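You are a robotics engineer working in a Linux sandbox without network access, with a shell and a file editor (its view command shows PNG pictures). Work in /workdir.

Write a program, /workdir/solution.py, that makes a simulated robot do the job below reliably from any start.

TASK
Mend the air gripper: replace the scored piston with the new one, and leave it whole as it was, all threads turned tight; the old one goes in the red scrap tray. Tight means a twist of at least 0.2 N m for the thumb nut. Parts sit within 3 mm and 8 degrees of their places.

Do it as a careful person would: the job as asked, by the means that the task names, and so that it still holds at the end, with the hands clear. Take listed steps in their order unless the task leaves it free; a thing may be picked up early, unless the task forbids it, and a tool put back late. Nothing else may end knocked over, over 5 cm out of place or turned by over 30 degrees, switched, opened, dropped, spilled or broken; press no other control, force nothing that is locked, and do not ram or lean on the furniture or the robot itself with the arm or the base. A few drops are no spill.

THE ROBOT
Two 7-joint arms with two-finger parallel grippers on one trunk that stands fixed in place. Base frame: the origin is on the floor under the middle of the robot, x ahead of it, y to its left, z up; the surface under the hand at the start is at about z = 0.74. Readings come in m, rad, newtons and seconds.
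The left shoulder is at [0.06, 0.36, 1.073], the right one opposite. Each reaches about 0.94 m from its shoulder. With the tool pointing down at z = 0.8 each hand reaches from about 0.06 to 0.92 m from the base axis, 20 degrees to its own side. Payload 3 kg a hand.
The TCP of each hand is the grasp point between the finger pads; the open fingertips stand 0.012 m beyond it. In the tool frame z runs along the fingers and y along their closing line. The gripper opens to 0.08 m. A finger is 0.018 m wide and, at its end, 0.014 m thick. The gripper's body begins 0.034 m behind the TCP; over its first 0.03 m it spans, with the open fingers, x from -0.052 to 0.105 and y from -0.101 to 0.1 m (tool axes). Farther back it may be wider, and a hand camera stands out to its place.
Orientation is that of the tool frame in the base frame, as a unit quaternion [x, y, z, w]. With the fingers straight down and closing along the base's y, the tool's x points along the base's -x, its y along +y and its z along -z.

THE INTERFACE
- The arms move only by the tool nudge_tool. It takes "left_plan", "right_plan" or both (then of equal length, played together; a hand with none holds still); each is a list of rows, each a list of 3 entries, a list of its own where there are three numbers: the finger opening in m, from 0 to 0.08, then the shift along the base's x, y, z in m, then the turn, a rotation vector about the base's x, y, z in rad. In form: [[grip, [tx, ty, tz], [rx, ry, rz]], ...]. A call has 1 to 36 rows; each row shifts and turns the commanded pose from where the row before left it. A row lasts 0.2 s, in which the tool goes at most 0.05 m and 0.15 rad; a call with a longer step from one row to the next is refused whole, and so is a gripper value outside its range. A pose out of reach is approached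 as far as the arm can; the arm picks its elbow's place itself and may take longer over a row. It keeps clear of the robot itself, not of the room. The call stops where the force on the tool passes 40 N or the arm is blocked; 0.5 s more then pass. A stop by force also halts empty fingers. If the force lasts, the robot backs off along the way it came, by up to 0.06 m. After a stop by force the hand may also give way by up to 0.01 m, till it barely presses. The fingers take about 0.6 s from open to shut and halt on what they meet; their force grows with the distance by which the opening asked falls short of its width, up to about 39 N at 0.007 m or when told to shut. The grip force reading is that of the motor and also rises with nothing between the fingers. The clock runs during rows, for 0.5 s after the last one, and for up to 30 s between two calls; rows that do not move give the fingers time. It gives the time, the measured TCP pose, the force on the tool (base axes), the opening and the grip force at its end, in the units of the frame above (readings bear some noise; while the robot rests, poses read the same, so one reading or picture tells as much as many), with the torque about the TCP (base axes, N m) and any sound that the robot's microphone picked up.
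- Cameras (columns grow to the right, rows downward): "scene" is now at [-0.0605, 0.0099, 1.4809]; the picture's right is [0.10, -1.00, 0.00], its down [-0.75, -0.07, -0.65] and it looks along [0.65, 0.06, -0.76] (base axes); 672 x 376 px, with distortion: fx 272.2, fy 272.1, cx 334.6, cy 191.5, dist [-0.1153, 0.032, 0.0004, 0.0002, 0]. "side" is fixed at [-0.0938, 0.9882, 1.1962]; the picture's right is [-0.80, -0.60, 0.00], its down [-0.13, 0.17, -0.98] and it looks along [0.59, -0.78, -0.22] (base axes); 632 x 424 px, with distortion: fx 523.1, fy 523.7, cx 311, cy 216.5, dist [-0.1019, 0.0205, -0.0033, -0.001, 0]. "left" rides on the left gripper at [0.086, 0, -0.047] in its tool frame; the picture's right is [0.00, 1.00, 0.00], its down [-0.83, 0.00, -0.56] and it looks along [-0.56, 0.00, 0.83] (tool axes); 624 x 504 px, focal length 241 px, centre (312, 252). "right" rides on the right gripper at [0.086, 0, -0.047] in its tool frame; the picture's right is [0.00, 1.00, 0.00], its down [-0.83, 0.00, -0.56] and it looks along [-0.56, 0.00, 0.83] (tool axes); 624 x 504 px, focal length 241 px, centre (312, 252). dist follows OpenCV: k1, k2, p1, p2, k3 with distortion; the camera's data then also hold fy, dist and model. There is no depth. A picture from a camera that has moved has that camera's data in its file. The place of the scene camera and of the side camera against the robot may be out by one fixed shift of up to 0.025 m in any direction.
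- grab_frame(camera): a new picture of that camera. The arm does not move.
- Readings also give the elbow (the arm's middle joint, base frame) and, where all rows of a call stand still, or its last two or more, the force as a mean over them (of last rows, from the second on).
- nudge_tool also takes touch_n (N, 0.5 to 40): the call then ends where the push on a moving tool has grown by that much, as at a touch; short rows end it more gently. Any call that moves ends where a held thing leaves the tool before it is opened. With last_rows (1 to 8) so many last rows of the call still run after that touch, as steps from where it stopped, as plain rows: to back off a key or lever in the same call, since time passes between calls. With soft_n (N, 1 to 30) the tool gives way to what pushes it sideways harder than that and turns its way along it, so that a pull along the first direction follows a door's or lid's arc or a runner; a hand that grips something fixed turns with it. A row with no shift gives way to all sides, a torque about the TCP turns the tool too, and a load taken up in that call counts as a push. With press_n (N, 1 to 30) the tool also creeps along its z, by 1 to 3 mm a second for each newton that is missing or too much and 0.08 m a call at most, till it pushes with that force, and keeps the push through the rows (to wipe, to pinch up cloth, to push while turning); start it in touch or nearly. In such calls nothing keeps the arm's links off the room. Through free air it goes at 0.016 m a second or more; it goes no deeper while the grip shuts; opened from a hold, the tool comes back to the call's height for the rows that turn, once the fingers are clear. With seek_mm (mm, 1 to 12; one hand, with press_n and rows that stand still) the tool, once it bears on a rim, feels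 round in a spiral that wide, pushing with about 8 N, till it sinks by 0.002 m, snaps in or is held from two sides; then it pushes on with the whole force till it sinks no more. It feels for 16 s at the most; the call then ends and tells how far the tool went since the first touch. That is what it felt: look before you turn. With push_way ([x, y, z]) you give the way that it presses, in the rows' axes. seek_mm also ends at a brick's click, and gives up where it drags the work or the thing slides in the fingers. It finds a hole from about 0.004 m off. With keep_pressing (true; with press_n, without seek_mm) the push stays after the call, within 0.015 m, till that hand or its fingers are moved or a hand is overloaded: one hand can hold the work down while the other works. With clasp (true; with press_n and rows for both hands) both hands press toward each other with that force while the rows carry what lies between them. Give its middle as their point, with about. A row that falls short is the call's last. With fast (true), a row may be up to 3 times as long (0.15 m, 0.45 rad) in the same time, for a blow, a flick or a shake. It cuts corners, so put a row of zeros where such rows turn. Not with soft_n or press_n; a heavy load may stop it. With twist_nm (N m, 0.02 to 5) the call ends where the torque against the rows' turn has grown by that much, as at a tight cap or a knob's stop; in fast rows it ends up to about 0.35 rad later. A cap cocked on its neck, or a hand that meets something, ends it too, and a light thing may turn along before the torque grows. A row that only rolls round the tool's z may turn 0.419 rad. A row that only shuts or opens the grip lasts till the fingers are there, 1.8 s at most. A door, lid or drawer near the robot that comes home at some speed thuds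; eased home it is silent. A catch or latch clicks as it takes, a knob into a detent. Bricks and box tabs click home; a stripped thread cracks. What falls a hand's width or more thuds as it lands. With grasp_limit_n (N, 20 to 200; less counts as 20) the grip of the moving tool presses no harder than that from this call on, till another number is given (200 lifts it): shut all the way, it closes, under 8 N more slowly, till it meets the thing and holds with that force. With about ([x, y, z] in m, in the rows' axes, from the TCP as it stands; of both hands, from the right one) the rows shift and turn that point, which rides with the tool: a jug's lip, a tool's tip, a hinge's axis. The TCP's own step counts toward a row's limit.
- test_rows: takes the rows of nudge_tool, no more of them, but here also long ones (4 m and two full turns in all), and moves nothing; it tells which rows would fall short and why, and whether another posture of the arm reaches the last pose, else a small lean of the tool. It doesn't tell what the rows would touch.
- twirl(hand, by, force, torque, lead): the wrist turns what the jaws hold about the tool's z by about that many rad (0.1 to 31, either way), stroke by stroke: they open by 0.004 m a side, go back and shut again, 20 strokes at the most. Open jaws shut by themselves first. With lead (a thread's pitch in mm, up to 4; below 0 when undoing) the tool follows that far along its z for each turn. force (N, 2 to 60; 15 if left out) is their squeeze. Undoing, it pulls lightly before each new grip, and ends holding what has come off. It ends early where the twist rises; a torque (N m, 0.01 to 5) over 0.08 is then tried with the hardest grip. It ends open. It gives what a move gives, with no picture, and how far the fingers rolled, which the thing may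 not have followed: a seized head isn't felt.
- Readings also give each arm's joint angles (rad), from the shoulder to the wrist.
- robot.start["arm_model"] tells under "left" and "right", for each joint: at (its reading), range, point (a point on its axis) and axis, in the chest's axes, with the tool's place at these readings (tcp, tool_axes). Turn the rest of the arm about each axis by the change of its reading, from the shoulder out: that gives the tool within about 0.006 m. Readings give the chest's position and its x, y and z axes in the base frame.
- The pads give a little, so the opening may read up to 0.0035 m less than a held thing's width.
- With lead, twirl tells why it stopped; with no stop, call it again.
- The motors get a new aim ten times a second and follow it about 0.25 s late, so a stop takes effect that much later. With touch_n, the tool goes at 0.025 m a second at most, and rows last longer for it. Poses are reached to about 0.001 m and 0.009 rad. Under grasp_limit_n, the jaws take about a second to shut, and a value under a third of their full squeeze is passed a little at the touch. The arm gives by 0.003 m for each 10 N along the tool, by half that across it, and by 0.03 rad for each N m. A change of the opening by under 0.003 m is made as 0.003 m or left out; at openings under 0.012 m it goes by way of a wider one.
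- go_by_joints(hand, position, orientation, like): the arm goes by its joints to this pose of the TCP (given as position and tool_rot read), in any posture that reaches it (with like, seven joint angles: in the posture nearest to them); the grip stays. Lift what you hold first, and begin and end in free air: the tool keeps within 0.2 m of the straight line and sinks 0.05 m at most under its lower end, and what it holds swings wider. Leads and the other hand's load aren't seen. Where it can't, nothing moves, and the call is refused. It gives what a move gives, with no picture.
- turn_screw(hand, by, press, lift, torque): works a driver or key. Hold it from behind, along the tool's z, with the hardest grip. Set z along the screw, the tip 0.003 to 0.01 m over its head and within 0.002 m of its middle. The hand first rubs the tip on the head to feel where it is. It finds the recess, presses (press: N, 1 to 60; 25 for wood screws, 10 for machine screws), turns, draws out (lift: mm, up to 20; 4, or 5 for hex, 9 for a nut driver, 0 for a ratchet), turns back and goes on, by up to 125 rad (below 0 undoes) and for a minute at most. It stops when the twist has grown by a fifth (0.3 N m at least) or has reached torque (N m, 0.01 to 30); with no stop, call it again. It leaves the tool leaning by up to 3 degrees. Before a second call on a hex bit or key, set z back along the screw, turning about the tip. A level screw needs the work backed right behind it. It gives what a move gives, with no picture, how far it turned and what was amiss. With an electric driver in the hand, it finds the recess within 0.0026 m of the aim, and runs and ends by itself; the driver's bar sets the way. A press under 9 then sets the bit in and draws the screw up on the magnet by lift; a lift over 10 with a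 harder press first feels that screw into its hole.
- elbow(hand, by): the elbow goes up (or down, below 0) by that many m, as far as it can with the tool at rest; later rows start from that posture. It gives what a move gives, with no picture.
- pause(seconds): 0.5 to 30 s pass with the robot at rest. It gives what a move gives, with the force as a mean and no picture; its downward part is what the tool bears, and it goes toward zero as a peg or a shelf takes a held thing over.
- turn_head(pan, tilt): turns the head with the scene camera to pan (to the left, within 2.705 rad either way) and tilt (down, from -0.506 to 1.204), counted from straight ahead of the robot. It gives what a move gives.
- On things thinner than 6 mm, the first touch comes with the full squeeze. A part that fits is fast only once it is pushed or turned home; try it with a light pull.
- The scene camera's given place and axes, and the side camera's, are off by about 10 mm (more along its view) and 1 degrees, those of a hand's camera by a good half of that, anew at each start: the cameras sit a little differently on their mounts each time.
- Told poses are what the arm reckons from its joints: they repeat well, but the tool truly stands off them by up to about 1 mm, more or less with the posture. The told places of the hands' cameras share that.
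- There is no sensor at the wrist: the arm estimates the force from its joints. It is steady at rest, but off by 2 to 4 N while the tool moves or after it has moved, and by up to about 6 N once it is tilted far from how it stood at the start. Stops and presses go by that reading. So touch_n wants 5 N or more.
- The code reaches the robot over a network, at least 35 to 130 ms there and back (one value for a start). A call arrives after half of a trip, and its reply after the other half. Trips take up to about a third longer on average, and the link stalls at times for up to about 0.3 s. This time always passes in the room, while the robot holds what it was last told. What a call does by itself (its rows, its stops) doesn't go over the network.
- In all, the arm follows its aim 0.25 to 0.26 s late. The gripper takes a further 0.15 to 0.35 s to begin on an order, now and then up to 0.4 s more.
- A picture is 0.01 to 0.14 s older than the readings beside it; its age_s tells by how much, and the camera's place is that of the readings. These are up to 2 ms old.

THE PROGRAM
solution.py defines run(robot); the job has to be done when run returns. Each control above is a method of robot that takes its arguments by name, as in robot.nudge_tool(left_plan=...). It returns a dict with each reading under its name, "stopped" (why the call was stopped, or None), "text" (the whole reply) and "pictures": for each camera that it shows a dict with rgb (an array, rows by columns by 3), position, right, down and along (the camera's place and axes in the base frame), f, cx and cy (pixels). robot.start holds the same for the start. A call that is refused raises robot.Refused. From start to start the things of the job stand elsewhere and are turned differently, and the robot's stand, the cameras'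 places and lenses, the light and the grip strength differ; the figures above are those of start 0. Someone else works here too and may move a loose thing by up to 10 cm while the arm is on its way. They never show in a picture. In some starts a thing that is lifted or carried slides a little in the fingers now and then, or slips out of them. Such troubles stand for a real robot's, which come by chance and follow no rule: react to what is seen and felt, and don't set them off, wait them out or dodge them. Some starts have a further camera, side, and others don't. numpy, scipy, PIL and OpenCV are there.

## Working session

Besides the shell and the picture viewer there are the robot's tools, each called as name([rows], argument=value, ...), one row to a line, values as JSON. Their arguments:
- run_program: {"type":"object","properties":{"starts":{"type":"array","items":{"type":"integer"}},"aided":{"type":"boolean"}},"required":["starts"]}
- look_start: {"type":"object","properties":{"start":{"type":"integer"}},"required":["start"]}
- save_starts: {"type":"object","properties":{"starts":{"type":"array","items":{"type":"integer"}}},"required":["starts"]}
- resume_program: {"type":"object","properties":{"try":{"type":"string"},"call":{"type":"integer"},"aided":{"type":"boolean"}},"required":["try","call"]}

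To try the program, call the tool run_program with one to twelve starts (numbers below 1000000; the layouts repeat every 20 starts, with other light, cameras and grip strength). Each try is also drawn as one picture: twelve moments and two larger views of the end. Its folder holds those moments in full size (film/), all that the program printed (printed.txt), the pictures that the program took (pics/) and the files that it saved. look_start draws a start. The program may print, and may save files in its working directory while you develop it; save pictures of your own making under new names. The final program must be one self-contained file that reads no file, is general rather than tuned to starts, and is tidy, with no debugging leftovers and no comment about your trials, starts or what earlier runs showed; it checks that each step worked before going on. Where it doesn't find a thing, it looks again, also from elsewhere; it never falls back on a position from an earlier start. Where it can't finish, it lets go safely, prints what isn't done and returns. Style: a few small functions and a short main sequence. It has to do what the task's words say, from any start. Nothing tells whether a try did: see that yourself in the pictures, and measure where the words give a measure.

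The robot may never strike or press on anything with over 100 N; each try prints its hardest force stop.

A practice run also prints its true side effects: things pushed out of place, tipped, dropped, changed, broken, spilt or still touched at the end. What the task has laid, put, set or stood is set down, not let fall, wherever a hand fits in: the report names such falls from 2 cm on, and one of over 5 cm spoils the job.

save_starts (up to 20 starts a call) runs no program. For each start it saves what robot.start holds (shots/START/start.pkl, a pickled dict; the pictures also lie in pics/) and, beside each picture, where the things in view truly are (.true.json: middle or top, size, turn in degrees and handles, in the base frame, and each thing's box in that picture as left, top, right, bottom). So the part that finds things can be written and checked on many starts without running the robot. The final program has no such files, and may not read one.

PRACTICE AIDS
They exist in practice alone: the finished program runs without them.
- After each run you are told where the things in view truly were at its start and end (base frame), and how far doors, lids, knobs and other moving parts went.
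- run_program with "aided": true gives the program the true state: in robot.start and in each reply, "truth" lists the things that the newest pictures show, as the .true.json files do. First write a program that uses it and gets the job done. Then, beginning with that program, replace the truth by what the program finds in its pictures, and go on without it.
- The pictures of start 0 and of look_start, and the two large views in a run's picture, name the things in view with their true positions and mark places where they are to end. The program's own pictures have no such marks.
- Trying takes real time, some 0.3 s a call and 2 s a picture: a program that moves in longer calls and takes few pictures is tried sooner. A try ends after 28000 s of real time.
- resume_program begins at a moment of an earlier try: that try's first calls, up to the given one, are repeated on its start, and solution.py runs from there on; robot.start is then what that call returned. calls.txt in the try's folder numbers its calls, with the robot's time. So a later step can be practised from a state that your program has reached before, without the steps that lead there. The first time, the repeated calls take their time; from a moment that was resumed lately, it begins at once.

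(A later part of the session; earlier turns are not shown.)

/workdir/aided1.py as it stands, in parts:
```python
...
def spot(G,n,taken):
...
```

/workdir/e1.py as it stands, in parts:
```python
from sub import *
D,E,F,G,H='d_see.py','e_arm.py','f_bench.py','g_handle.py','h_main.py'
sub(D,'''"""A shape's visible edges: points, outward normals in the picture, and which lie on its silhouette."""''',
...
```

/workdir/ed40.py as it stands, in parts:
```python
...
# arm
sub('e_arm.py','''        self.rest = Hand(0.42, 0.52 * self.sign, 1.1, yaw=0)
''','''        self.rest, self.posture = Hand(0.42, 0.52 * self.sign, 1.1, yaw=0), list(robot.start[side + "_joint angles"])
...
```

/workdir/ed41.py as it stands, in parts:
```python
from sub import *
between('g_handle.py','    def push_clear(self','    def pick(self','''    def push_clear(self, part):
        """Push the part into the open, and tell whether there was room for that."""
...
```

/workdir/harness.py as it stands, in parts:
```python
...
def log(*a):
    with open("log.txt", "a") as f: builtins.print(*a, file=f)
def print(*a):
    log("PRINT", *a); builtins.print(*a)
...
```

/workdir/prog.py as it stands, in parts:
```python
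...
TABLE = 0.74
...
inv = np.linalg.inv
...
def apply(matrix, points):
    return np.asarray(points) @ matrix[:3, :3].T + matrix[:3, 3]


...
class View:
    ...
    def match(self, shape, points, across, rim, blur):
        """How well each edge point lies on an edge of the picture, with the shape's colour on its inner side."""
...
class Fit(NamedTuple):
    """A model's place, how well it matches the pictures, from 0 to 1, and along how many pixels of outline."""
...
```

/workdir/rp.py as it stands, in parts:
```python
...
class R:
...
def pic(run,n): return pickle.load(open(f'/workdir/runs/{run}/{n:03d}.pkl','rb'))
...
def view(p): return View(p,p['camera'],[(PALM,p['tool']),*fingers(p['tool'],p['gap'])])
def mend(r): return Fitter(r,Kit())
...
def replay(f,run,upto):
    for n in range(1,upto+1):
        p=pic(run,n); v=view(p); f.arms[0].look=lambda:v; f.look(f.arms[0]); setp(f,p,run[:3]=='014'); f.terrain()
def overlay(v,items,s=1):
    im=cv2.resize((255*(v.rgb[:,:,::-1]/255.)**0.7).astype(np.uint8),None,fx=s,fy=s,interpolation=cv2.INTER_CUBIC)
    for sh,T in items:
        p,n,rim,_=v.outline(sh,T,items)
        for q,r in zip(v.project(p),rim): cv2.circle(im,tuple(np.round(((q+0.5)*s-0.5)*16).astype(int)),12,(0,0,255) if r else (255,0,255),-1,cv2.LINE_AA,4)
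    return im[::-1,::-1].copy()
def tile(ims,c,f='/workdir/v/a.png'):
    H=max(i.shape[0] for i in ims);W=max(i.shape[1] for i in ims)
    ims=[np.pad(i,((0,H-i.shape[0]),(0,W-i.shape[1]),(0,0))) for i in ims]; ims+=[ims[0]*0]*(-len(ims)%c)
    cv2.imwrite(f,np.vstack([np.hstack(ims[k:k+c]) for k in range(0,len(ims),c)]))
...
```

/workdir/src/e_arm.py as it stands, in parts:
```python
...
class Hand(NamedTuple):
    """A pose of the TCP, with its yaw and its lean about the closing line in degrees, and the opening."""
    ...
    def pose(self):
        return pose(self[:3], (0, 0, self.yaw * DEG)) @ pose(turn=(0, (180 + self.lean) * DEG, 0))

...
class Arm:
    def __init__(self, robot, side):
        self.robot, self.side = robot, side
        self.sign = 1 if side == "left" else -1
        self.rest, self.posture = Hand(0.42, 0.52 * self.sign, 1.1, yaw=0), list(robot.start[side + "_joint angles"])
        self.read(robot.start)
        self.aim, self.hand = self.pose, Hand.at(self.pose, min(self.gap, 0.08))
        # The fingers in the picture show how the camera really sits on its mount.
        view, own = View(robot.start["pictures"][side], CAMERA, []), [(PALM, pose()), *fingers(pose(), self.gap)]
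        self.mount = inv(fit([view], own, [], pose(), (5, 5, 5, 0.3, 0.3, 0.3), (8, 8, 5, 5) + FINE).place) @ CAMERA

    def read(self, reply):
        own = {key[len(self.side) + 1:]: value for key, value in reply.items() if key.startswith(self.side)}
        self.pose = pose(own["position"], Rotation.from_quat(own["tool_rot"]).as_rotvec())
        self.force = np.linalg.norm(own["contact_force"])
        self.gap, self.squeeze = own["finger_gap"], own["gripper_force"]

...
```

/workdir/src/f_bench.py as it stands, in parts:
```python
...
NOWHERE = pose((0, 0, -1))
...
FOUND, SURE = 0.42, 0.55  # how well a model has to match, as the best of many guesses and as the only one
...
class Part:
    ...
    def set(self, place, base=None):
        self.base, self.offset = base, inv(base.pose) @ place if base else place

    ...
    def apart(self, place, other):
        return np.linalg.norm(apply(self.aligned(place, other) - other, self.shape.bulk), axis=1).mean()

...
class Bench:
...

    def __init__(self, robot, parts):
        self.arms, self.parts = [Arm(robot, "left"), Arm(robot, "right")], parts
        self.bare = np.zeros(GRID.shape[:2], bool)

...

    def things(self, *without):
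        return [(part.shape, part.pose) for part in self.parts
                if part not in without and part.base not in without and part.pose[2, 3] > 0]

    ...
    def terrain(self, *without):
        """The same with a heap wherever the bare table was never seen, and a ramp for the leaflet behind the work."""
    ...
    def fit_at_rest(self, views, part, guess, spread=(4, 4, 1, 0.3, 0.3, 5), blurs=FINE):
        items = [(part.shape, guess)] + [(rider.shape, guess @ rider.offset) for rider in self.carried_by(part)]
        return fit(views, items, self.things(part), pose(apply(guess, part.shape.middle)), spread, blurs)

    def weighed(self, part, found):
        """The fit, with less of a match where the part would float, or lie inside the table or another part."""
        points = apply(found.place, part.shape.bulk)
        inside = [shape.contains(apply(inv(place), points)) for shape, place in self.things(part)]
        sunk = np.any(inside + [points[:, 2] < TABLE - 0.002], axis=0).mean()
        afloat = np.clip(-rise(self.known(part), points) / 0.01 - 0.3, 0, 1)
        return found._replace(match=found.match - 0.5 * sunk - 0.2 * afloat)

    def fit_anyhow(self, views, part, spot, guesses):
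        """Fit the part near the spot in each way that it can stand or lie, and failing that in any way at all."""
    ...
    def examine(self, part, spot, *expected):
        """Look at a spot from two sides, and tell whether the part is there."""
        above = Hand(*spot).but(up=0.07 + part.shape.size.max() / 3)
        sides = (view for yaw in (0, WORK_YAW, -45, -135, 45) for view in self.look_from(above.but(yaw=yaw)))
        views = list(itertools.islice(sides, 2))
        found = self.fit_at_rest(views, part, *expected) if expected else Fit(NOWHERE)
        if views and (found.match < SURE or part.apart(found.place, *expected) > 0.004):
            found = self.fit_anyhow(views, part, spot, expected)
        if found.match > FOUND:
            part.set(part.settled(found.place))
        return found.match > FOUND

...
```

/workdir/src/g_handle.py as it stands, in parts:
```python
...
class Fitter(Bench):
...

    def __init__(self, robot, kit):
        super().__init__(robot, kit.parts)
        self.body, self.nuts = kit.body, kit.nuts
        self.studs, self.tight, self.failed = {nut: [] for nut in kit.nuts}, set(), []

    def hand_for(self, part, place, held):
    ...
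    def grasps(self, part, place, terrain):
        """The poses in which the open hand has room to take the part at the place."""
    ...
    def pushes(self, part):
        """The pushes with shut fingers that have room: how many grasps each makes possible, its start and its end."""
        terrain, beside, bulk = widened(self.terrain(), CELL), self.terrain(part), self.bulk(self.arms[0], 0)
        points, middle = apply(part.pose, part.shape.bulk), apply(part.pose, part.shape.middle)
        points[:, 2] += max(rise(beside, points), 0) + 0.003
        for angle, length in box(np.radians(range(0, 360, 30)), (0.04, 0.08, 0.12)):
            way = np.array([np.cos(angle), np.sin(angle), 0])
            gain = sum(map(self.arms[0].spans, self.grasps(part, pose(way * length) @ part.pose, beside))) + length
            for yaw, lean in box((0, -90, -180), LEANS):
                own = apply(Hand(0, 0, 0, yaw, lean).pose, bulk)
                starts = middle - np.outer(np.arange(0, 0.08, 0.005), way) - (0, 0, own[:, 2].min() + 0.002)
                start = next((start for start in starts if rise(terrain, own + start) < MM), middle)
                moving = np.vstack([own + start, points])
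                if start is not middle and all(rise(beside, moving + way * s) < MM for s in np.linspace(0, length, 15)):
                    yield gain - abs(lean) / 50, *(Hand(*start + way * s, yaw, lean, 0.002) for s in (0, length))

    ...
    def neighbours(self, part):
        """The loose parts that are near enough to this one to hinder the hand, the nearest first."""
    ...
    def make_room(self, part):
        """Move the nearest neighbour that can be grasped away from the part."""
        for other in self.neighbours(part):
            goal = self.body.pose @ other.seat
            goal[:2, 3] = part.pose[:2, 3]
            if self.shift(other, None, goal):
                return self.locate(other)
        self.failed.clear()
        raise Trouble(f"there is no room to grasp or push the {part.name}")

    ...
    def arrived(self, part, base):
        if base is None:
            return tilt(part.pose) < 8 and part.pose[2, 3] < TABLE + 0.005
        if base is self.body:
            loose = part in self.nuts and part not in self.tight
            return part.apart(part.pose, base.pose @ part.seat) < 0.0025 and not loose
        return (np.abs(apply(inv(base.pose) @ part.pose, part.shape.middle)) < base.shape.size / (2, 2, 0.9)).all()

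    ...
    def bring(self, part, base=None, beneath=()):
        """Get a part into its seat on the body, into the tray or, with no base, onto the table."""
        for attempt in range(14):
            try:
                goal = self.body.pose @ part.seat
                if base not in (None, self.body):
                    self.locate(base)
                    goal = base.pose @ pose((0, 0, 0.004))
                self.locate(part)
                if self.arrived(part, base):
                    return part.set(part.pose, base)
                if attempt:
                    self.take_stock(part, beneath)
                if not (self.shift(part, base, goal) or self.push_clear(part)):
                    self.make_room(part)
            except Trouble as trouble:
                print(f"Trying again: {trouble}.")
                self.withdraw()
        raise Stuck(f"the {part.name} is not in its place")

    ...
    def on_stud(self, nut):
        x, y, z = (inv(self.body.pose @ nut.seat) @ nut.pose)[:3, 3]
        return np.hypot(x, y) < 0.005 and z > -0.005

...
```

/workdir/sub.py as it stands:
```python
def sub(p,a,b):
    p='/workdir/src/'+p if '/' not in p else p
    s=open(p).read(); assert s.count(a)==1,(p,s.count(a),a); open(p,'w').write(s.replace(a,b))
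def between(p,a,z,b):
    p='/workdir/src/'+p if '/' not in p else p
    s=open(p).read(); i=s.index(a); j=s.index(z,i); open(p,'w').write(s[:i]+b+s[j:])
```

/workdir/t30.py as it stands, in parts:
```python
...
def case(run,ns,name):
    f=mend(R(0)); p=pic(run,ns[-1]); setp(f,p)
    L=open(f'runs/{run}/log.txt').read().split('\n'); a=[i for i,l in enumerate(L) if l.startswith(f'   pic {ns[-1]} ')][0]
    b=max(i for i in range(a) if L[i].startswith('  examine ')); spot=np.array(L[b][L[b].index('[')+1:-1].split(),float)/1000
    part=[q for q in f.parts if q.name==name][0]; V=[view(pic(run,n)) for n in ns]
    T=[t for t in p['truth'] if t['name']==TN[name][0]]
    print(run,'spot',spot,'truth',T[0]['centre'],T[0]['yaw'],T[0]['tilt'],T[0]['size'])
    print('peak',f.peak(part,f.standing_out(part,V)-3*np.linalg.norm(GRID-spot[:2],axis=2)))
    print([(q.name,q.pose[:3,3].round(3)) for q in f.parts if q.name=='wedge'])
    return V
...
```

```bash
cd /workdir; grep -v '^    \. \|unwind\|UNWOUND' runs/022_start68/log.txt | cut -c1-140 | awk '/new piston at \[570 -0 836/{p=1} p' | head -50; echo; grep -h -A5 'hold ok.*new piston at .* 83[0-9]\]' runs/02[02]_start*/log.txt >/dev/null; for r in runs/02[02]_start* runs/019_start*; do grep -v '^    \. \|^   pic' $r/log.txt | grep -A4 'hold.*new piston at .* 83[0-9]\]' | grep '  fit' | cut -c1-90 | sed "s|^|${r:5} |"; done
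```

```text
  hold ok 0.93 vs 0.94 by 0.0 new piston at [570 -0 836] h-0 t0 ERR [-0.1 -0.1 -0.1] true y60.0 t0
  lowered ok short 0.1
  examine new piston [571 -0 794]
   pic 157 c984
   pic 158 c988
  fit 0.54 moved 1.3 new piston at [571 -0 793] h-1 t0 ERR [0.6 -0.4 -1.1] true y60.0 t0
  anyhow 0.39 new piston at [549 0 823] h55 t140 ERR [-21.1 0.4 28.7] true y60.0 t0
  examined -> False new piston at [571 -0 794] h-0 t0 ERR [0.6 -0.1 0.1] true y60.0 t0
 find new piston
   pic 159 c992
   pic 160 c996
   pic 161 c1000
  examine new piston [498 -335 753]
   pic 162 c1005
   pic 163 c1009
  anyhow 0.33 new piston at [520 -331 760] h91 t84 ERR [-50.2 -330.9 -34.0] true y60.0 t0
  examined -> False new piston at [571 -0 794] h-0 t0 ERR [0.6 -0.1 0.1] true y60.0 t0
  examine new piston [613 -433 753]
   pic 164 c1013
   pic 165 c1017
  anyhow 0.24 new piston at [623 -411 754] h56 t112 ERR [53.0 -411.2 -39.8] true y60.0 t0
  examined -> False new piston at [571 -0 794] h-0 t0 ERR [0.6 -0.1 0.1] true y60.0 t0
  examine new piston [343 -283 773]
   pic 166 c1022
   pic 167 c1026
  anyhow 0.34 new piston at [361 -311 786] h46 t162 ERR [-208.8 -310.7 -7.9] true y60.0 t0
  examined -> False new piston at [571 -0 794] h-0 t0 ERR [0.6 -0.1 0.1] true y60.0 t0
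   pic 168 c1030
   pic 169 c1034
   pic 170 c1038
  examine new piston [495 -315 753]
   pic 171 c1043
   pic 172 c1047
  anyhow 0.33 new piston at [520 -330 760] h91 t81 ERR [-49.9 -329.7 -34.0] true y60.0 t0
  examined -> False new piston at [571 -0 794] h-0 t0 ERR [0.6 -0.1 0.1] true y60.0 t0
  examine new piston [343 -308 773]
   pic 173 c1052
   pic 174 c1056
  anyhow 0.33 new piston at [362 -315 786] h-58 t158 ERR [-208.3 -315.1 -7.8] true y60.0 t0
  examined -> False new piston at [571 -0 794] h-0 t0 ERR [0.6 -0.1 0.1] true y60.0 t0
  examine new piston [715 77 753]
   pic 175 c1060
   pic 176 c1064
  anyhow 0.43 new piston at [743 83 759] h98 t90 ERR [173.5 82.7 -35.3] true y60.0 t0
  examined -> True new piston at [743 83 759] h98 t90 ERR [173.5 82.7 -35.3] true y60.0 t0
  examine new piston [744 83 759]
   pic 177 c1068
   pic 178 c1072
  fit 0.40 moved 5.9 new piston at [745 77 758] h96 t90 ERR [174.7 76.7 -35.7] true y60.0 t0
  anyhow 0.47 new piston at [739 70 770] h-162 t68 ERR [168.8 69.6 -23.9] true y60.0 t0

020_start43   fit 0.63 moved 0.4 new piston at [570 150 794] h-1 t0 ERR [-0.2 -0.2 0.0] true y162.0 t0
020_start44   fit 0.63 moved 0.6 new piston at [670 150 793] h-1 t0 ERR [-0.1 0.2 -0.9] true y139.0 t0
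020_start45   fit 0.66 moved 0.4 new piston at [621 0 794] h0 t0 ERR [1.1 -0.7 0.1] true y-156.0 t0
020_start46   fit 0.65 moved 0.1 new piston at [620 -49 794] h-1 t0 ERR [0.3 0.5 0.2] true y-68.0 t0
020_start48   fit 0.67 moved 0.7 new piston at [570 -1 794] h1 t0 ERR [-0.5 -0.5 -0.5] true y87.0 t0
020_start50   fit 0.60 moved 0.9 new piston at [569 100 794] h-1 t0 ERR [-0.6 0.3 -0.2] true y-122.0 t
020_start51   fit 0.62 moved 0.7 new piston at [570 49 794] h-1 t0 ERR [0.1 0.4 -0.5] true y-115.0 t0
020_start54   fit 0.56 moved 1.3 new piston at [571 151 793] h-1 t0 ERR [0.6 1.0 -0.9] true y-145.0 t0
020_start60   fit 0.64 moved 0.6 new piston at [570 150 794] h1 t0 ERR [-0.6 -0.5 0.2] true y118.0 t0
022_start62   fit 0.58 moved 0.7 new piston at [670 149 794] h-0 t0 ERR [0.0 -0.6 -0.4] true y-144.0 t
022_start63   fit 0.60 moved 0.7 new piston at [570 149 794] h-1 t0 ERR [-0.3 -0.5 0.1] true y161.0 t0
022_start64   fit 0.58 moved 1.0 new piston at [670 150 795] h-0 t0 ERR [0.0 -0.3 0.7] true y138.0 t0
022_start65   fit 0.57 moved 1.1 new piston at [620 -0 793] h-1 t0 ERR [0.1 -0.4 -1.3] true y-150.0 t0
022_start66   fit 0.61 moved 0.5 new piston at [619 -51 793] h1 t0 ERR [-0.5 -0.2 -0.7] true y-68.0 t0
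022_start68   fit 0.54 moved 1.3 new piston at [571 -0 793] h-1 t0 ERR [0.6 -0.4 -1.1] true y60.0 t0
022_start70   fit 0.65 moved 0.4 new piston at [570 100 794] h-2 t0 ERR [-0.0 -0.4 -0.3] true y-121.0 
022_start72   fit 0.55 moved 1.1 new piston at [620 100 793] h-0 t0 ERR [0.4 -0.5 -1.2] true y-163.0 tgrep: runs/019_start23/log.txt: No such file or directory
grep: runs/019_start32/log.txt: No such file or directory
grep: runs/019_start33/log.txt: No such file or directory
grep: runs/019_start34/log.txt: No such file or directory
grep: runs/019_start35/log.txt: No such file or directory
grep: runs/019_start36/log.txt: No such file or directory
grep: runs/019_start37/log.txt: No such file or directory
grep: runs/019_start38/log.txt: No such file or directory
grep: runs/019_start40/log.txt: No such file or directory
grep: runs/019_start41/log.txt: No such file or directory
```

```bash
cd /workdir; cat > t32.py <<'E'
import re,glob,collections,numpy as np
D=collections.defaultdict(list)
for f in glob.glob('runs/02[0-2]_start*/log.txt'):
    for l in open(f):
        m=re.match(r'  fit (\S+) moved (\S+) (.*) at \[(\S+) (\S+) (\S+)\] h\S+ t(\d+) ERR \[(\S+) (\S+) (\S+)\]',l)
        if not m: continue
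        e=np.linalg.norm([float(m[i]) for i in (8,9,10)])
        D[m[3],'high' if float(m[6])>785 else 'low','good' if e<3.5 else 'BAD' if e>7 else 'mid', 'still' if float(m[2])<4 else 'moved'].append(float(m[1]))
for k in sorted(D):
    v=np.sort(D[k]); print(k,len(v),v[:4],np.median(v).round(2),v[-4:])
E
python3 t32.py; for s in 62 63 64 65 66 69 70 72; do echo == $s; grep 'twirl\|hold.*thumb nut at .* 87' runs/022_start$s/log.txt | cut -c1-110 | tail -14; done
```

```text
('cover plate', 'high', 'BAD', 'moved') 6 [0.21 0.22 0.24 0.25] 0.24 [0.24 0.25 0.27 0.28]
('cover plate', 'high', 'good', 'still') 41 [0.83 0.9  0.91 0.91] 1.01 [1.05 1.05 1.06 1.06]
('cover plate', 'low', 'BAD', 'moved') 5 [0.19 0.24 0.26 0.65] 0.26 [0.24 0.26 0.65 0.72]
('cover plate', 'low', 'good', 'moved') 2 [0.86 1.02] 0.94 [0.86 1.02]
('cover plate', 'low', 'good', 'still') 74 [0.84 0.89 0.9  0.91] 0.96 [1.02 1.03 1.03 1.03]
('cover plate', 'low', 'mid', 'moved') 1 [0.8] 0.8 [0.8]
('cover plate', 'low', 'mid', 'still') 13 [0.7  0.71 0.71 0.71] 0.71 [0.71 0.71 0.71 0.72]
('guide plate', 'high', 'BAD', 'moved') 13 [0.19 0.19 0.2  0.2 ] 0.26 [0.28 0.3  0.33 0.33]
('guide plate', 'high', 'BAD', 'still') 5 [0.19 0.22 0.28 0.28] 0.28 [0.22 0.28 0.28 0.38]
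('guide plate', 'high', 'good', 'still') 40 [0.61 0.66 0.66 0.67] 0.74 [0.79 0.79 0.82 0.82]
('guide plate', 'low', 'BAD', 'moved') 6 [0.25 0.29 0.31 0.38] 0.34 [0.31 0.38 0.39 0.44]
('guide plate', 'low', 'BAD', 'still') 1 [0.39] 0.39 [0.39]
('guide plate', 'low', 'good', 'moved') 1 [0.65] 0.65 [0.65]
('guide plate', 'low', 'good', 'still') 57 [0.49 0.63 0.63 0.64] 0.74 [0.78 0.79 0.79 0.79]
('jaw', 'high', 'BAD', 'moved') 22 [0.11 0.14 0.16 0.18] 0.29 [0.34 0.42 0.54 0.54]
('jaw', 'high', 'BAD', 'still') 16 [0.1  0.22 0.23 0.25] 0.48 [0.55 0.55 0.57 0.6 ]
('jaw', 'high', 'good', 'still') 99 [0.62 0.62 0.63 0.63] 0.72 [0.79 0.79 0.79 0.79]
('jaw', 'low', 'BAD', 'moved') 16 [0.13 0.16 0.16 0.16] 0.18 [0.31 0.36 0.37 0.43]
('jaw', 'low', 'good', 'moved') 2 [0.7  0.81] 0.76 [0.7  0.81]
('jaw', 'low', 'good', 'still') 217 [0.6  0.65 0.65 0.66] 0.79 [0.92 0.92 0.93 0.94]
('jaw', 'low', 'mid', 'moved') 4 [0.33 0.37 0.45 0.7 ] 0.41 [0.33 0.37 0.45 0.7 ]
('new piston', 'high', 'BAD', 'moved') 2 [0.22 0.29] 0.26 [0.22 0.29]
('new piston', 'high', 'BAD', 'still') 1 [0.24] 0.24 [0.24]
('new piston', 'high', 'good', 'still') 21 [0.54 0.55 0.56 0.57] 0.62 [0.65 0.66 0.67 0.67]
('new piston', 'low', 'BAD', 'moved') 2 [0.1 0.4] 0.25 [0.1 0.4]
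('new piston', 'low', 'BAD', 'still') 11 [0.05 0.07 0.44 0.45] 0.45 [0.45 0.47 0.47 0.49]
('new piston', 'low', 'good', 'still') 40 [0.64 0.66 0.66 0.68] 0.72 [0.75 0.78 0.78 0.79]
('new piston', 'low', 'mid', 'still') 1 [0.54] 0.54 [0.54]
('scored piston', 'high', 'BAD', 'moved') 7 [0.08 0.2  0.21 0.22] 0.22 [0.22 0.22 0.24 0.29]
('scored piston', 'high', 'BAD', 'still') 3 [0.09 0.28 0.45] 0.28 [0.09 0.28 0.45]
('scored piston', 'high', 'good', 'still') 21 [0.56 0.59 0.6  0.6 ] 0.63 [0.65 0.66 0.66 0.68]
('scored piston', 'low', 'BAD', 'moved') 1 [0.11] 0.11 [0.11]
('scored piston', 'low', 'BAD', 'still') 1 [0.05] 0.05 [0.05]
('scored piston', 'low', 'good', 'still') 28 [0.5  0.52 0.54 0.54] 0.59 [0.65 0.67 0.67 0.71]
('scored piston', 'low', 'mid', 'still') 1 [0.48] 0.48 [0.48]
('scrap tray', 'low', 'good', 'still') 56 [0.64 0.64 0.64 0.65] 0.69 [0.72 0.72 0.73 0.73]
('thumb nut', 'high', 'BAD', 'moved') 12 [0.17 0.19 0.2  0.22] 0.24 [0.26 0.26 0.37 0.38]
('thumb nut', 'high', 'BAD', 'still') 3 [0.05 0.42 0.44] 0.42 [0.05 0.42 0.44]
('thumb nut', 'high', 'good', 'still') 90 [0.73 0.73 0.74 0.74] 0.81 [0.87 0.87 0.87 0.87]
('thumb nut', 'low', 'BAD', 'moved') 9 [0.24 0.27 0.29 0.36] 0.41 [0.43 0.5  0.5  0.54]
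('thumb nut', 'low', 'good', 'moved') 6 [0.51 0.52 0.67 0.7 ] 0.68 [0.67 0.7  0.72 0.93]
('thumb nut', 'low', 'good', 'still') 131 [0.71 0.77 0.81 0.81] 0.88 [0.92 0.92 0.93 0.93]
('wedge', 'high', 'BAD', 'moved') 6 [0.19 0.23 0.24 0.33] 0.29 [0.24 0.33 0.35 0.41]
('wedge', 'high', 'BAD', 'still') 2 [0.27 0.36] 0.32 [0.27 0.36]
('wedge', 'high', 'good', 'still') 31 [0.61 0.63 0.63 0.63] 0.68 [0.7  0.7  0.7  0.71]
('wedge', 'low', 'BAD', 'moved') 5 [0.3  0.38 0.42 0.45] 0.42 [0.38 0.42 0.45 0.91]
('wedge', 'low', 'good', 'moved') 2 [0.73 0.84] 0.78 [0.73 0.84]
('wedge', 'low', 'good', 'still') 57 [0.61 0.62 0.68 0.71] 0.77 [0.83 0.83 0.84 1.  ]
== 62
  hold ok 1.34 vs 1.34 by 0.0 thumb nut at [670 80 870] h0 t0 ERR [-0.5 -0.1 0.2] true y-90.0 t0
  twirl False rolled 1.606 yaw -134 t=1592.8 None
  twirl False rolled 1.606 yaw -134 t=1603.1 None
  twirl False rolled 1.606 yaw -133 t=1613.2 None
  twirl True rolled 1.1 yaw -121 t=1631.1 the twist at the wrist rose to the torque asked for
  twirl True rolled 0.384 yaw -71 t=1653.2 the twist at the wrist rose to the torque asked for
  hold ok 1.31 vs 1.31 by 0.0 thumb nut at [670 220 870] h-0 t0 ERR [-0.4 -0.0 -0.6] true y-79.0 t0
  hold ok 1.32 vs 1.32 by 0.0 thumb nut at [671 220 870] h-0 t0 ERR [0.6 -0.4 -0.7] true y-106.0 t0
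  twirl False rolled 1.606 yaw -134 t=1897.0 None
  twirl False rolled 1.606 yaw -134 t=1907.7 None
  twirl False rolled 1.606 yaw -134 t=1918.0 None
  twirl False rolled 1.606 yaw -133 t=1928.8 None
  twirl True rolled 0.035 yaw -49 t=1944.6 the twist at the wrist rose to the torque asked for
  twirl True rolled 0.035 yaw -55 t=1965.4 the twist at the wrist rose to the torque asked for
== 63
  hold ok 1.29 vs 1.29 by 0.0 thumb nut at [570 80 870] h-0 t0 ERR [-0.3 0.2 0.3] true y-81.0 t0
  twirl False rolled 1.606 yaw -134 t=1110.2 None
  twirl False rolled 1.606 yaw -133 t=1120.6 None
  twirl False rolled 1.606 yaw -134 t=1131.0 None
  twirl True rolled 1.292 yaw -138 t=1150.1 the twist at the wrist rose to the torque asked for
  twirl True rolled 0.017 yaw -59 t=1172.1 the twist at the wrist rose to the torque asked for
  hold ok 1.30 vs 1.30 by 0.0 thumb nut at [569 219 870] h-0 t0 ERR [-0.7 -0.6 0.3] true y-91.0 t0
  twirl False rolled 1.606 yaw -134 t=1313.0 None
  twirl False rolled 1.606 yaw -134 t=1323.5 None
  twirl False rolled 1.606 yaw -134 t=1333.7 None
  twirl True rolled 1.1 yaw -123 t=1351.7 the twist at the wrist rose to the torque asked for
  twirl True rolled 0.0 yaw -41 t=1372.6 the twist at the wrist rose to the torque asked for
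== 64
  hold ok 1.33 vs 1.34 by 0.0 thumb nut at [671 81 870] h0 t0 ERR [0.8 -0.3 0.2] true y-92.0 t0
  twirl False rolled 1.606 yaw -134 t=1618.8 None
  twirl False rolled 1.606 yaw -133 t=1629.2 None
  twirl False rolled 1.606 yaw -134 t=1639.5 None
  twirl True rolled 1.082 yaw -126 t=1657.8 the twist at the wrist rose to the torque asked for
  twirl True rolled 0.017 yaw -42 t=1678.8 the twist at the wrist rose to the torque asked for
  hold ok 1.33 vs 1.34 by 0.0 thumb nut at [670 220 870] h-0 t0 ERR [-0.3 0.1 0.1] true y-112.0 t0
  twirl False rolled 1.606 yaw -134 t=1814.6 None
  twirl False rolled 1.606 yaw -133 t=1825.2 None
  twirl False rolled 1.606 yaw -134 t=1835.7 None
  twirl True rolled 1.257 yaw -136 t=1855.2 the twist at the wrist rose to the torque asked for
  twirl True rolled 0.017 yaw -42 t=1876.5 the twist at the wrist rose to the torque asked for
== 65
  hold ok 1.30 vs 1.31 by 0.0 thumb nut at [620 -70 871] h-0 t0 ERR [-0.2 -0.3 -0.5] true y-91.0 t0
  twirl False rolled 1.606 yaw -134 t=1264.8 None
  twirl False rolled 1.606 yaw -134 t=1275.2 None
  twirl False rolled 1.606 yaw -134 t=1285.5 None
  twirl True rolled 1.1 yaw -125 t=1303.9 the twist at the wrist rose to the torque asked for
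  twirl True rolled 0.0 yaw -43 t=1324.5 the twist at the wrist rose to the torque asked for
  hold ok 1.25 vs 1.27 by 0.0 thumb nut at [620 69 870] h-0 t0 ERR [-0.5 -0.8 0.1] true y-144.0 t0
  twirl False rolled 1.606 yaw -134 t=1512.9 None
  twirl False rolled 1.606 yaw -134 t=1523.2 None
  twirl False rolled 1.606 yaw -134 t=1533.5 None
  twirl True rolled 1.309 yaw -144 t=1553.3 the twist at the wrist rose to the torque asked for
  twirl True rolled 0.0 yaw -41 t=1574.5 the twist at the wrist rose to the torque asked for
== 66
  hold ok 1.28 vs 1.28 by 0.0 thumb nut at [620 -120 870] h-0 t0 ERR [-0.3 -0.0 -0.6] true y-93.0 t0
  twirl False rolled 1.606 yaw -134 t=1138.0 None
  twirl False rolled 1.606 yaw -133 t=1148.5 None
  twirl False rolled 1.606 yaw -134 t=1158.9 None
  twirl True rolled 1.1 yaw -128 t=1177.3 the twist at the wrist rose to the torque asked for
  twirl True rolled 0.0 yaw -42 t=1198.3 the twist at the wrist rose to the torque asked for
  hold ok 1.26 vs 1.26 by 0.0 thumb nut at [620 20 870] h0 t0 ERR [0.3 -0.4 -0.6] true y-98.0 t0
  hold ok 1.27 vs 1.27 by 0.0 thumb nut at [620 21 870] h0 t0 ERR [-0.1 0.6 -0.6] true y-153.0 t0
  twirl False rolled 1.606 yaw -134 t=1537.5 None
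  twirl False rolled 1.606 yaw -134 t=1548.0 None
  twirl False rolled 1.606 yaw -134 t=1558.5 None
  twirl True rolled 1.082 yaw -136 t=1577.3 the twist at the wrist rose to the torque asked for
  twirl True rolled 0.035 yaw -46 t=1598.2 the twist at the wrist rose to the torque asked for
== 69
  twirl False rolled 1.606 yaw -134 t=1155.5 None
  twirl False rolled 1.606 yaw -134 t=1165.9 None
  twirl False rolled 1.606 yaw -134 t=1176.4 None
  twirl False rolled 1.606 yaw -133 t=1186.8 None
  twirl True rolled 0.035 yaw -48 t=1202.2 the twist at the wrist rose to the torque asked for
  twirl True rolled 0.262 yaw -57 t=1223.2 the twist at the wrist rose to the torque asked for
  hold ok 1.31 vs 1.31 by 0.0 thumb nut at [571 120 870] h-0 t0 ERR [0.5 0.1 0.4] true y-92.0 t0
  hold ok 1.29 vs 1.29 by 0.0 thumb nut at [571 120 871] h-0 t0 ERR [0.8 -0.1 0.9] true y-106.0 t0
  twirl False rolled 1.606 yaw -134 t=1418.9 None
  twirl False rolled 1.606 yaw -134 t=1429.4 None
  twirl False rolled 1.606 yaw -134 t=1439.7 None
  twirl False rolled 1.606 yaw -133 t=1449.9 None
  twirl True rolled 0.035 yaw -50 t=1465.6 the twist at the wrist rose to the torque asked for
  twirl True rolled 0.262 yaw -57 t=1487.4 the twist at the wrist rose to the torque asked for
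== 70
  hold ok 1.37 vs 1.38 by 0.0 thumb nut at [570 30 870] h0 t0 ERR [0.1 0.0 0.1] true y166.0 t0
  hold ok 1.37 vs 1.38 by 0.0 thumb nut at [570 29 870] h-0 t0 ERR [0.1 -0.6 0.2] true y152.0 t0
  twirl False rolled 1.606 yaw -134 t=1777.5 None
  twirl False rolled 1.606 yaw -134 t=1788.0 None
  twirl False rolled 1.606 yaw -134 t=1798.5 None
  twirl True rolled 1.1 yaw -125 t=1816.8 the twist at the wrist rose to the torque asked for
  twirl True rolled 0.541 yaw -43 t=1840.1 the twist at the wrist rose to the torque asked for
  hold ok 1.36 vs 1.37 by 0.0 thumb nut at [570 170 870] h-0 t0 ERR [0.5 0.2 0.3] true y-52.0 t0
  twirl False rolled 1.606 yaw -134 t=1975.4 None
  twirl False rolled 1.606 yaw -134 t=1985.7 None
  twirl False rolled 1.606 yaw -134 t=1996.2 None
  twirl False rolled 1.606 yaw -134 t=2006.8 None
  twirl True rolled 0.017 yaw -53 t=2022.6 the twist at the wrist rose to the torque asked for
  twirl True rolled 0.297 yaw -63 t=2044.5 the twist at the wrist rose to the torque asked for
== 72
  hold ok 1.28 vs 1.28 by 0.0 thumb nut at [620 30 871] h-0 t0 ERR [0.0 -0.3 -0.4] true y-91.0 t0
  twirl False rolled 1.606 yaw -134 t=1924.6 None
  twirl False rolled 1.606 yaw -134 t=1935.2 None
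  twirl False rolled 1.606 yaw -134 t=1945.8 None
  twirl True rolled 1.082 yaw -127 t=1965.0 the twist at the wrist rose to the torque asked for
  twirl True rolled 0.017 yaw -44 t=1986.2 the twist at the wrist rose to the torque asked for
  hold ok 1.26 vs 1.27 by 0.0 thumb nut at [620 170 870] h-0 t0 ERR [0.1 -1.1 -0.7] true y-91.0 t0
  twirl False rolled 1.606 yaw -134 t=2124.7 None
  twirl False rolled 1.606 yaw -134 t=2135.1 None
  twirl False rolled 1.606 yaw -134 t=2145.7 None
  twirl True rolled 1.1 yaw -127 t=2164.0 the twist at the wrist rose to the torque asked for
  twirl True rolled 0.017 yaw -45 t=2184.9 the twist at the wrist rose to the torque asked for
```

```bash
cd /workdir; cat > ed42.py <<'E'
from sub import *
sub('f_bench.py','''    def __init__(self, robot, parts):
        self.arms, self.parts = [Arm(robot, "left"), Arm(robot, "right")], parts
''','''    def __init__(self, robot, kit):
        self.arms, self.parts, self.body = [Arm(robot, "left"), Arm(robot, "right")], kit.parts, kit.body
''')
sub('g_handle.py','''        super().__init__(robot, kit.parts)
        self.body, self.nuts = kit.body, kit.nuts
        self.studs, self.tight, self.failed = {nut: [] for nut in kit.nuts}, set(), []
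''','''        super().__init__(robot, kit)
        self.nuts, self.studs = kit.nuts, {nut: [] for nut in kit.nuts}
        self.tight, self.failed = set(), []
''')
sub('f_bench.py','''    def things(self''','''    def seat(self, part):
        return self.body.pose @ part.seat

    def things(self''')
sub('f_bench.py','''        points = apply(found.place, part.shape.bulk)
        inside''','''        if part.apart(found.place, self.seat(part)) < 0.003:
            return found
        points = apply(found.place, part.shape.bulk)
        inside''')
between('f_bench.py','        found = self.fit_at_rest(views, part, *expected)','        if found.match > FOUND','''        found = self.weighed(part, self.fit_at_rest(views, part, *expected)) if expected else Fit(NOWHERE)
        if views and (found.match < SURE or part.apart(found.place, *expected) > 0.004):
            seat = [self.seat(part)] * (np.linalg.norm(self.seat(part)[:2, 3] - spot[:2]) < 0.06)
            found = self.fit_anyhow(views, part, spot, (*expected, *seat))
''')
s=open('src/g_handle.py').read()
for a,b in (('self.body.pose @ part.seat','self.seat(part)'),('self.body.pose @ nut.seat','self.seat(nut)'),('self.body.pose @ other.seat','self.seat(other)'),('base.pose @ part.seat','self.seat(part)'),('(inv(self.seat(nut)) @','(inv(self.seat(nut)) @')): s=s.replace(a,b)
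open('src/g_handle.py','w').write(s)
sub('g_handle.py','np.arange(0, 0.08, 0.005), way)','np.arange(0, 0.125, 0.005), way)')
sub('e_arm.py','Hand(0.42, 0.52 * self.sign, 1.1, yaw=0)','Hand(0.35, 0.6 * self.sign, 1.1, yaw=0)')
E
python3 ed42.py; python3 build.py; cat > t31.py <<'E'
from rp import *
for run,key,idx in (('022_start61','MAKE_ROOM jaw',7),('022_start67','MAKE_ROOM cover',8)):
    L=open(f'runs/{run}/log.txt').read().split('\n'); a=[i for i,l in enumerate(L) if key in l][1]
    n=max(int(l.split()[1]) for l in L[:a] if l.startswith('   pic'))
    f=mend(R(int(run[-2:]))); replay(f,run,n); part=f.parts[idx]
    t=time.time(); P=sorted(f.pushes(part),reverse=True); print(run,n,part.name,part.pose[:3,3],len(list(f.grasps(part,part.pose,f.terrain()))),len(P),round(time.time()-t,1),[(o.name,len(list(f.grasps(o,o.pose,f.terrain())))) for o in f.neighbours(part)])
    for g,s,e in P[:4]: print('  ',round(g,2),np.array(s),np.array(e[:3]))
    T=f.terrain(); im=cv2.applyColorMap(np.uint8(np.clip((T-TABLE)/0.1,0,1)*255),cv2.COLORMAP_JET).transpose(1,0,2)[::-1,::-1]
    p=pic(run,n-2); V=[im.copy(),overlay(view(p),[(q.shape,q.pose) for q in f.parts])]; globals().setdefault('ims',[]).extend(V)
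tile(ims,2)
E
timeout 500 python3 t31.py
```

```text
1004 lines; longest 120
022_start61 114 jaw [ 0.4  -0.02  0.75] 0 0 3.7 [('thumb nut', 0)]
022_start67 138 cover plate [0.5  0.05 0.75] 0 68 5.5 [('thumb nut', 0), ('guide plate', 0), ('new piston', 0), ('jaw', 12), ('jaw', 12)]
   14.12 [ 0.5  -0.06  0.76  0.    0.    0.  ] [0.5  0.06 0.76]
   13.88 [ 0.5  -0.06  0.76  0.   12.    0.  ] [0.5  0.06 0.76]
   13.88 [  0.5   -0.06   0.76   0.   -12.     0.  ] [0.5  0.06 0.76]
   13.62 [  0.5   -0.06   0.76   0.   -25.     0.  ] [0.5  0.06 0.76]
```

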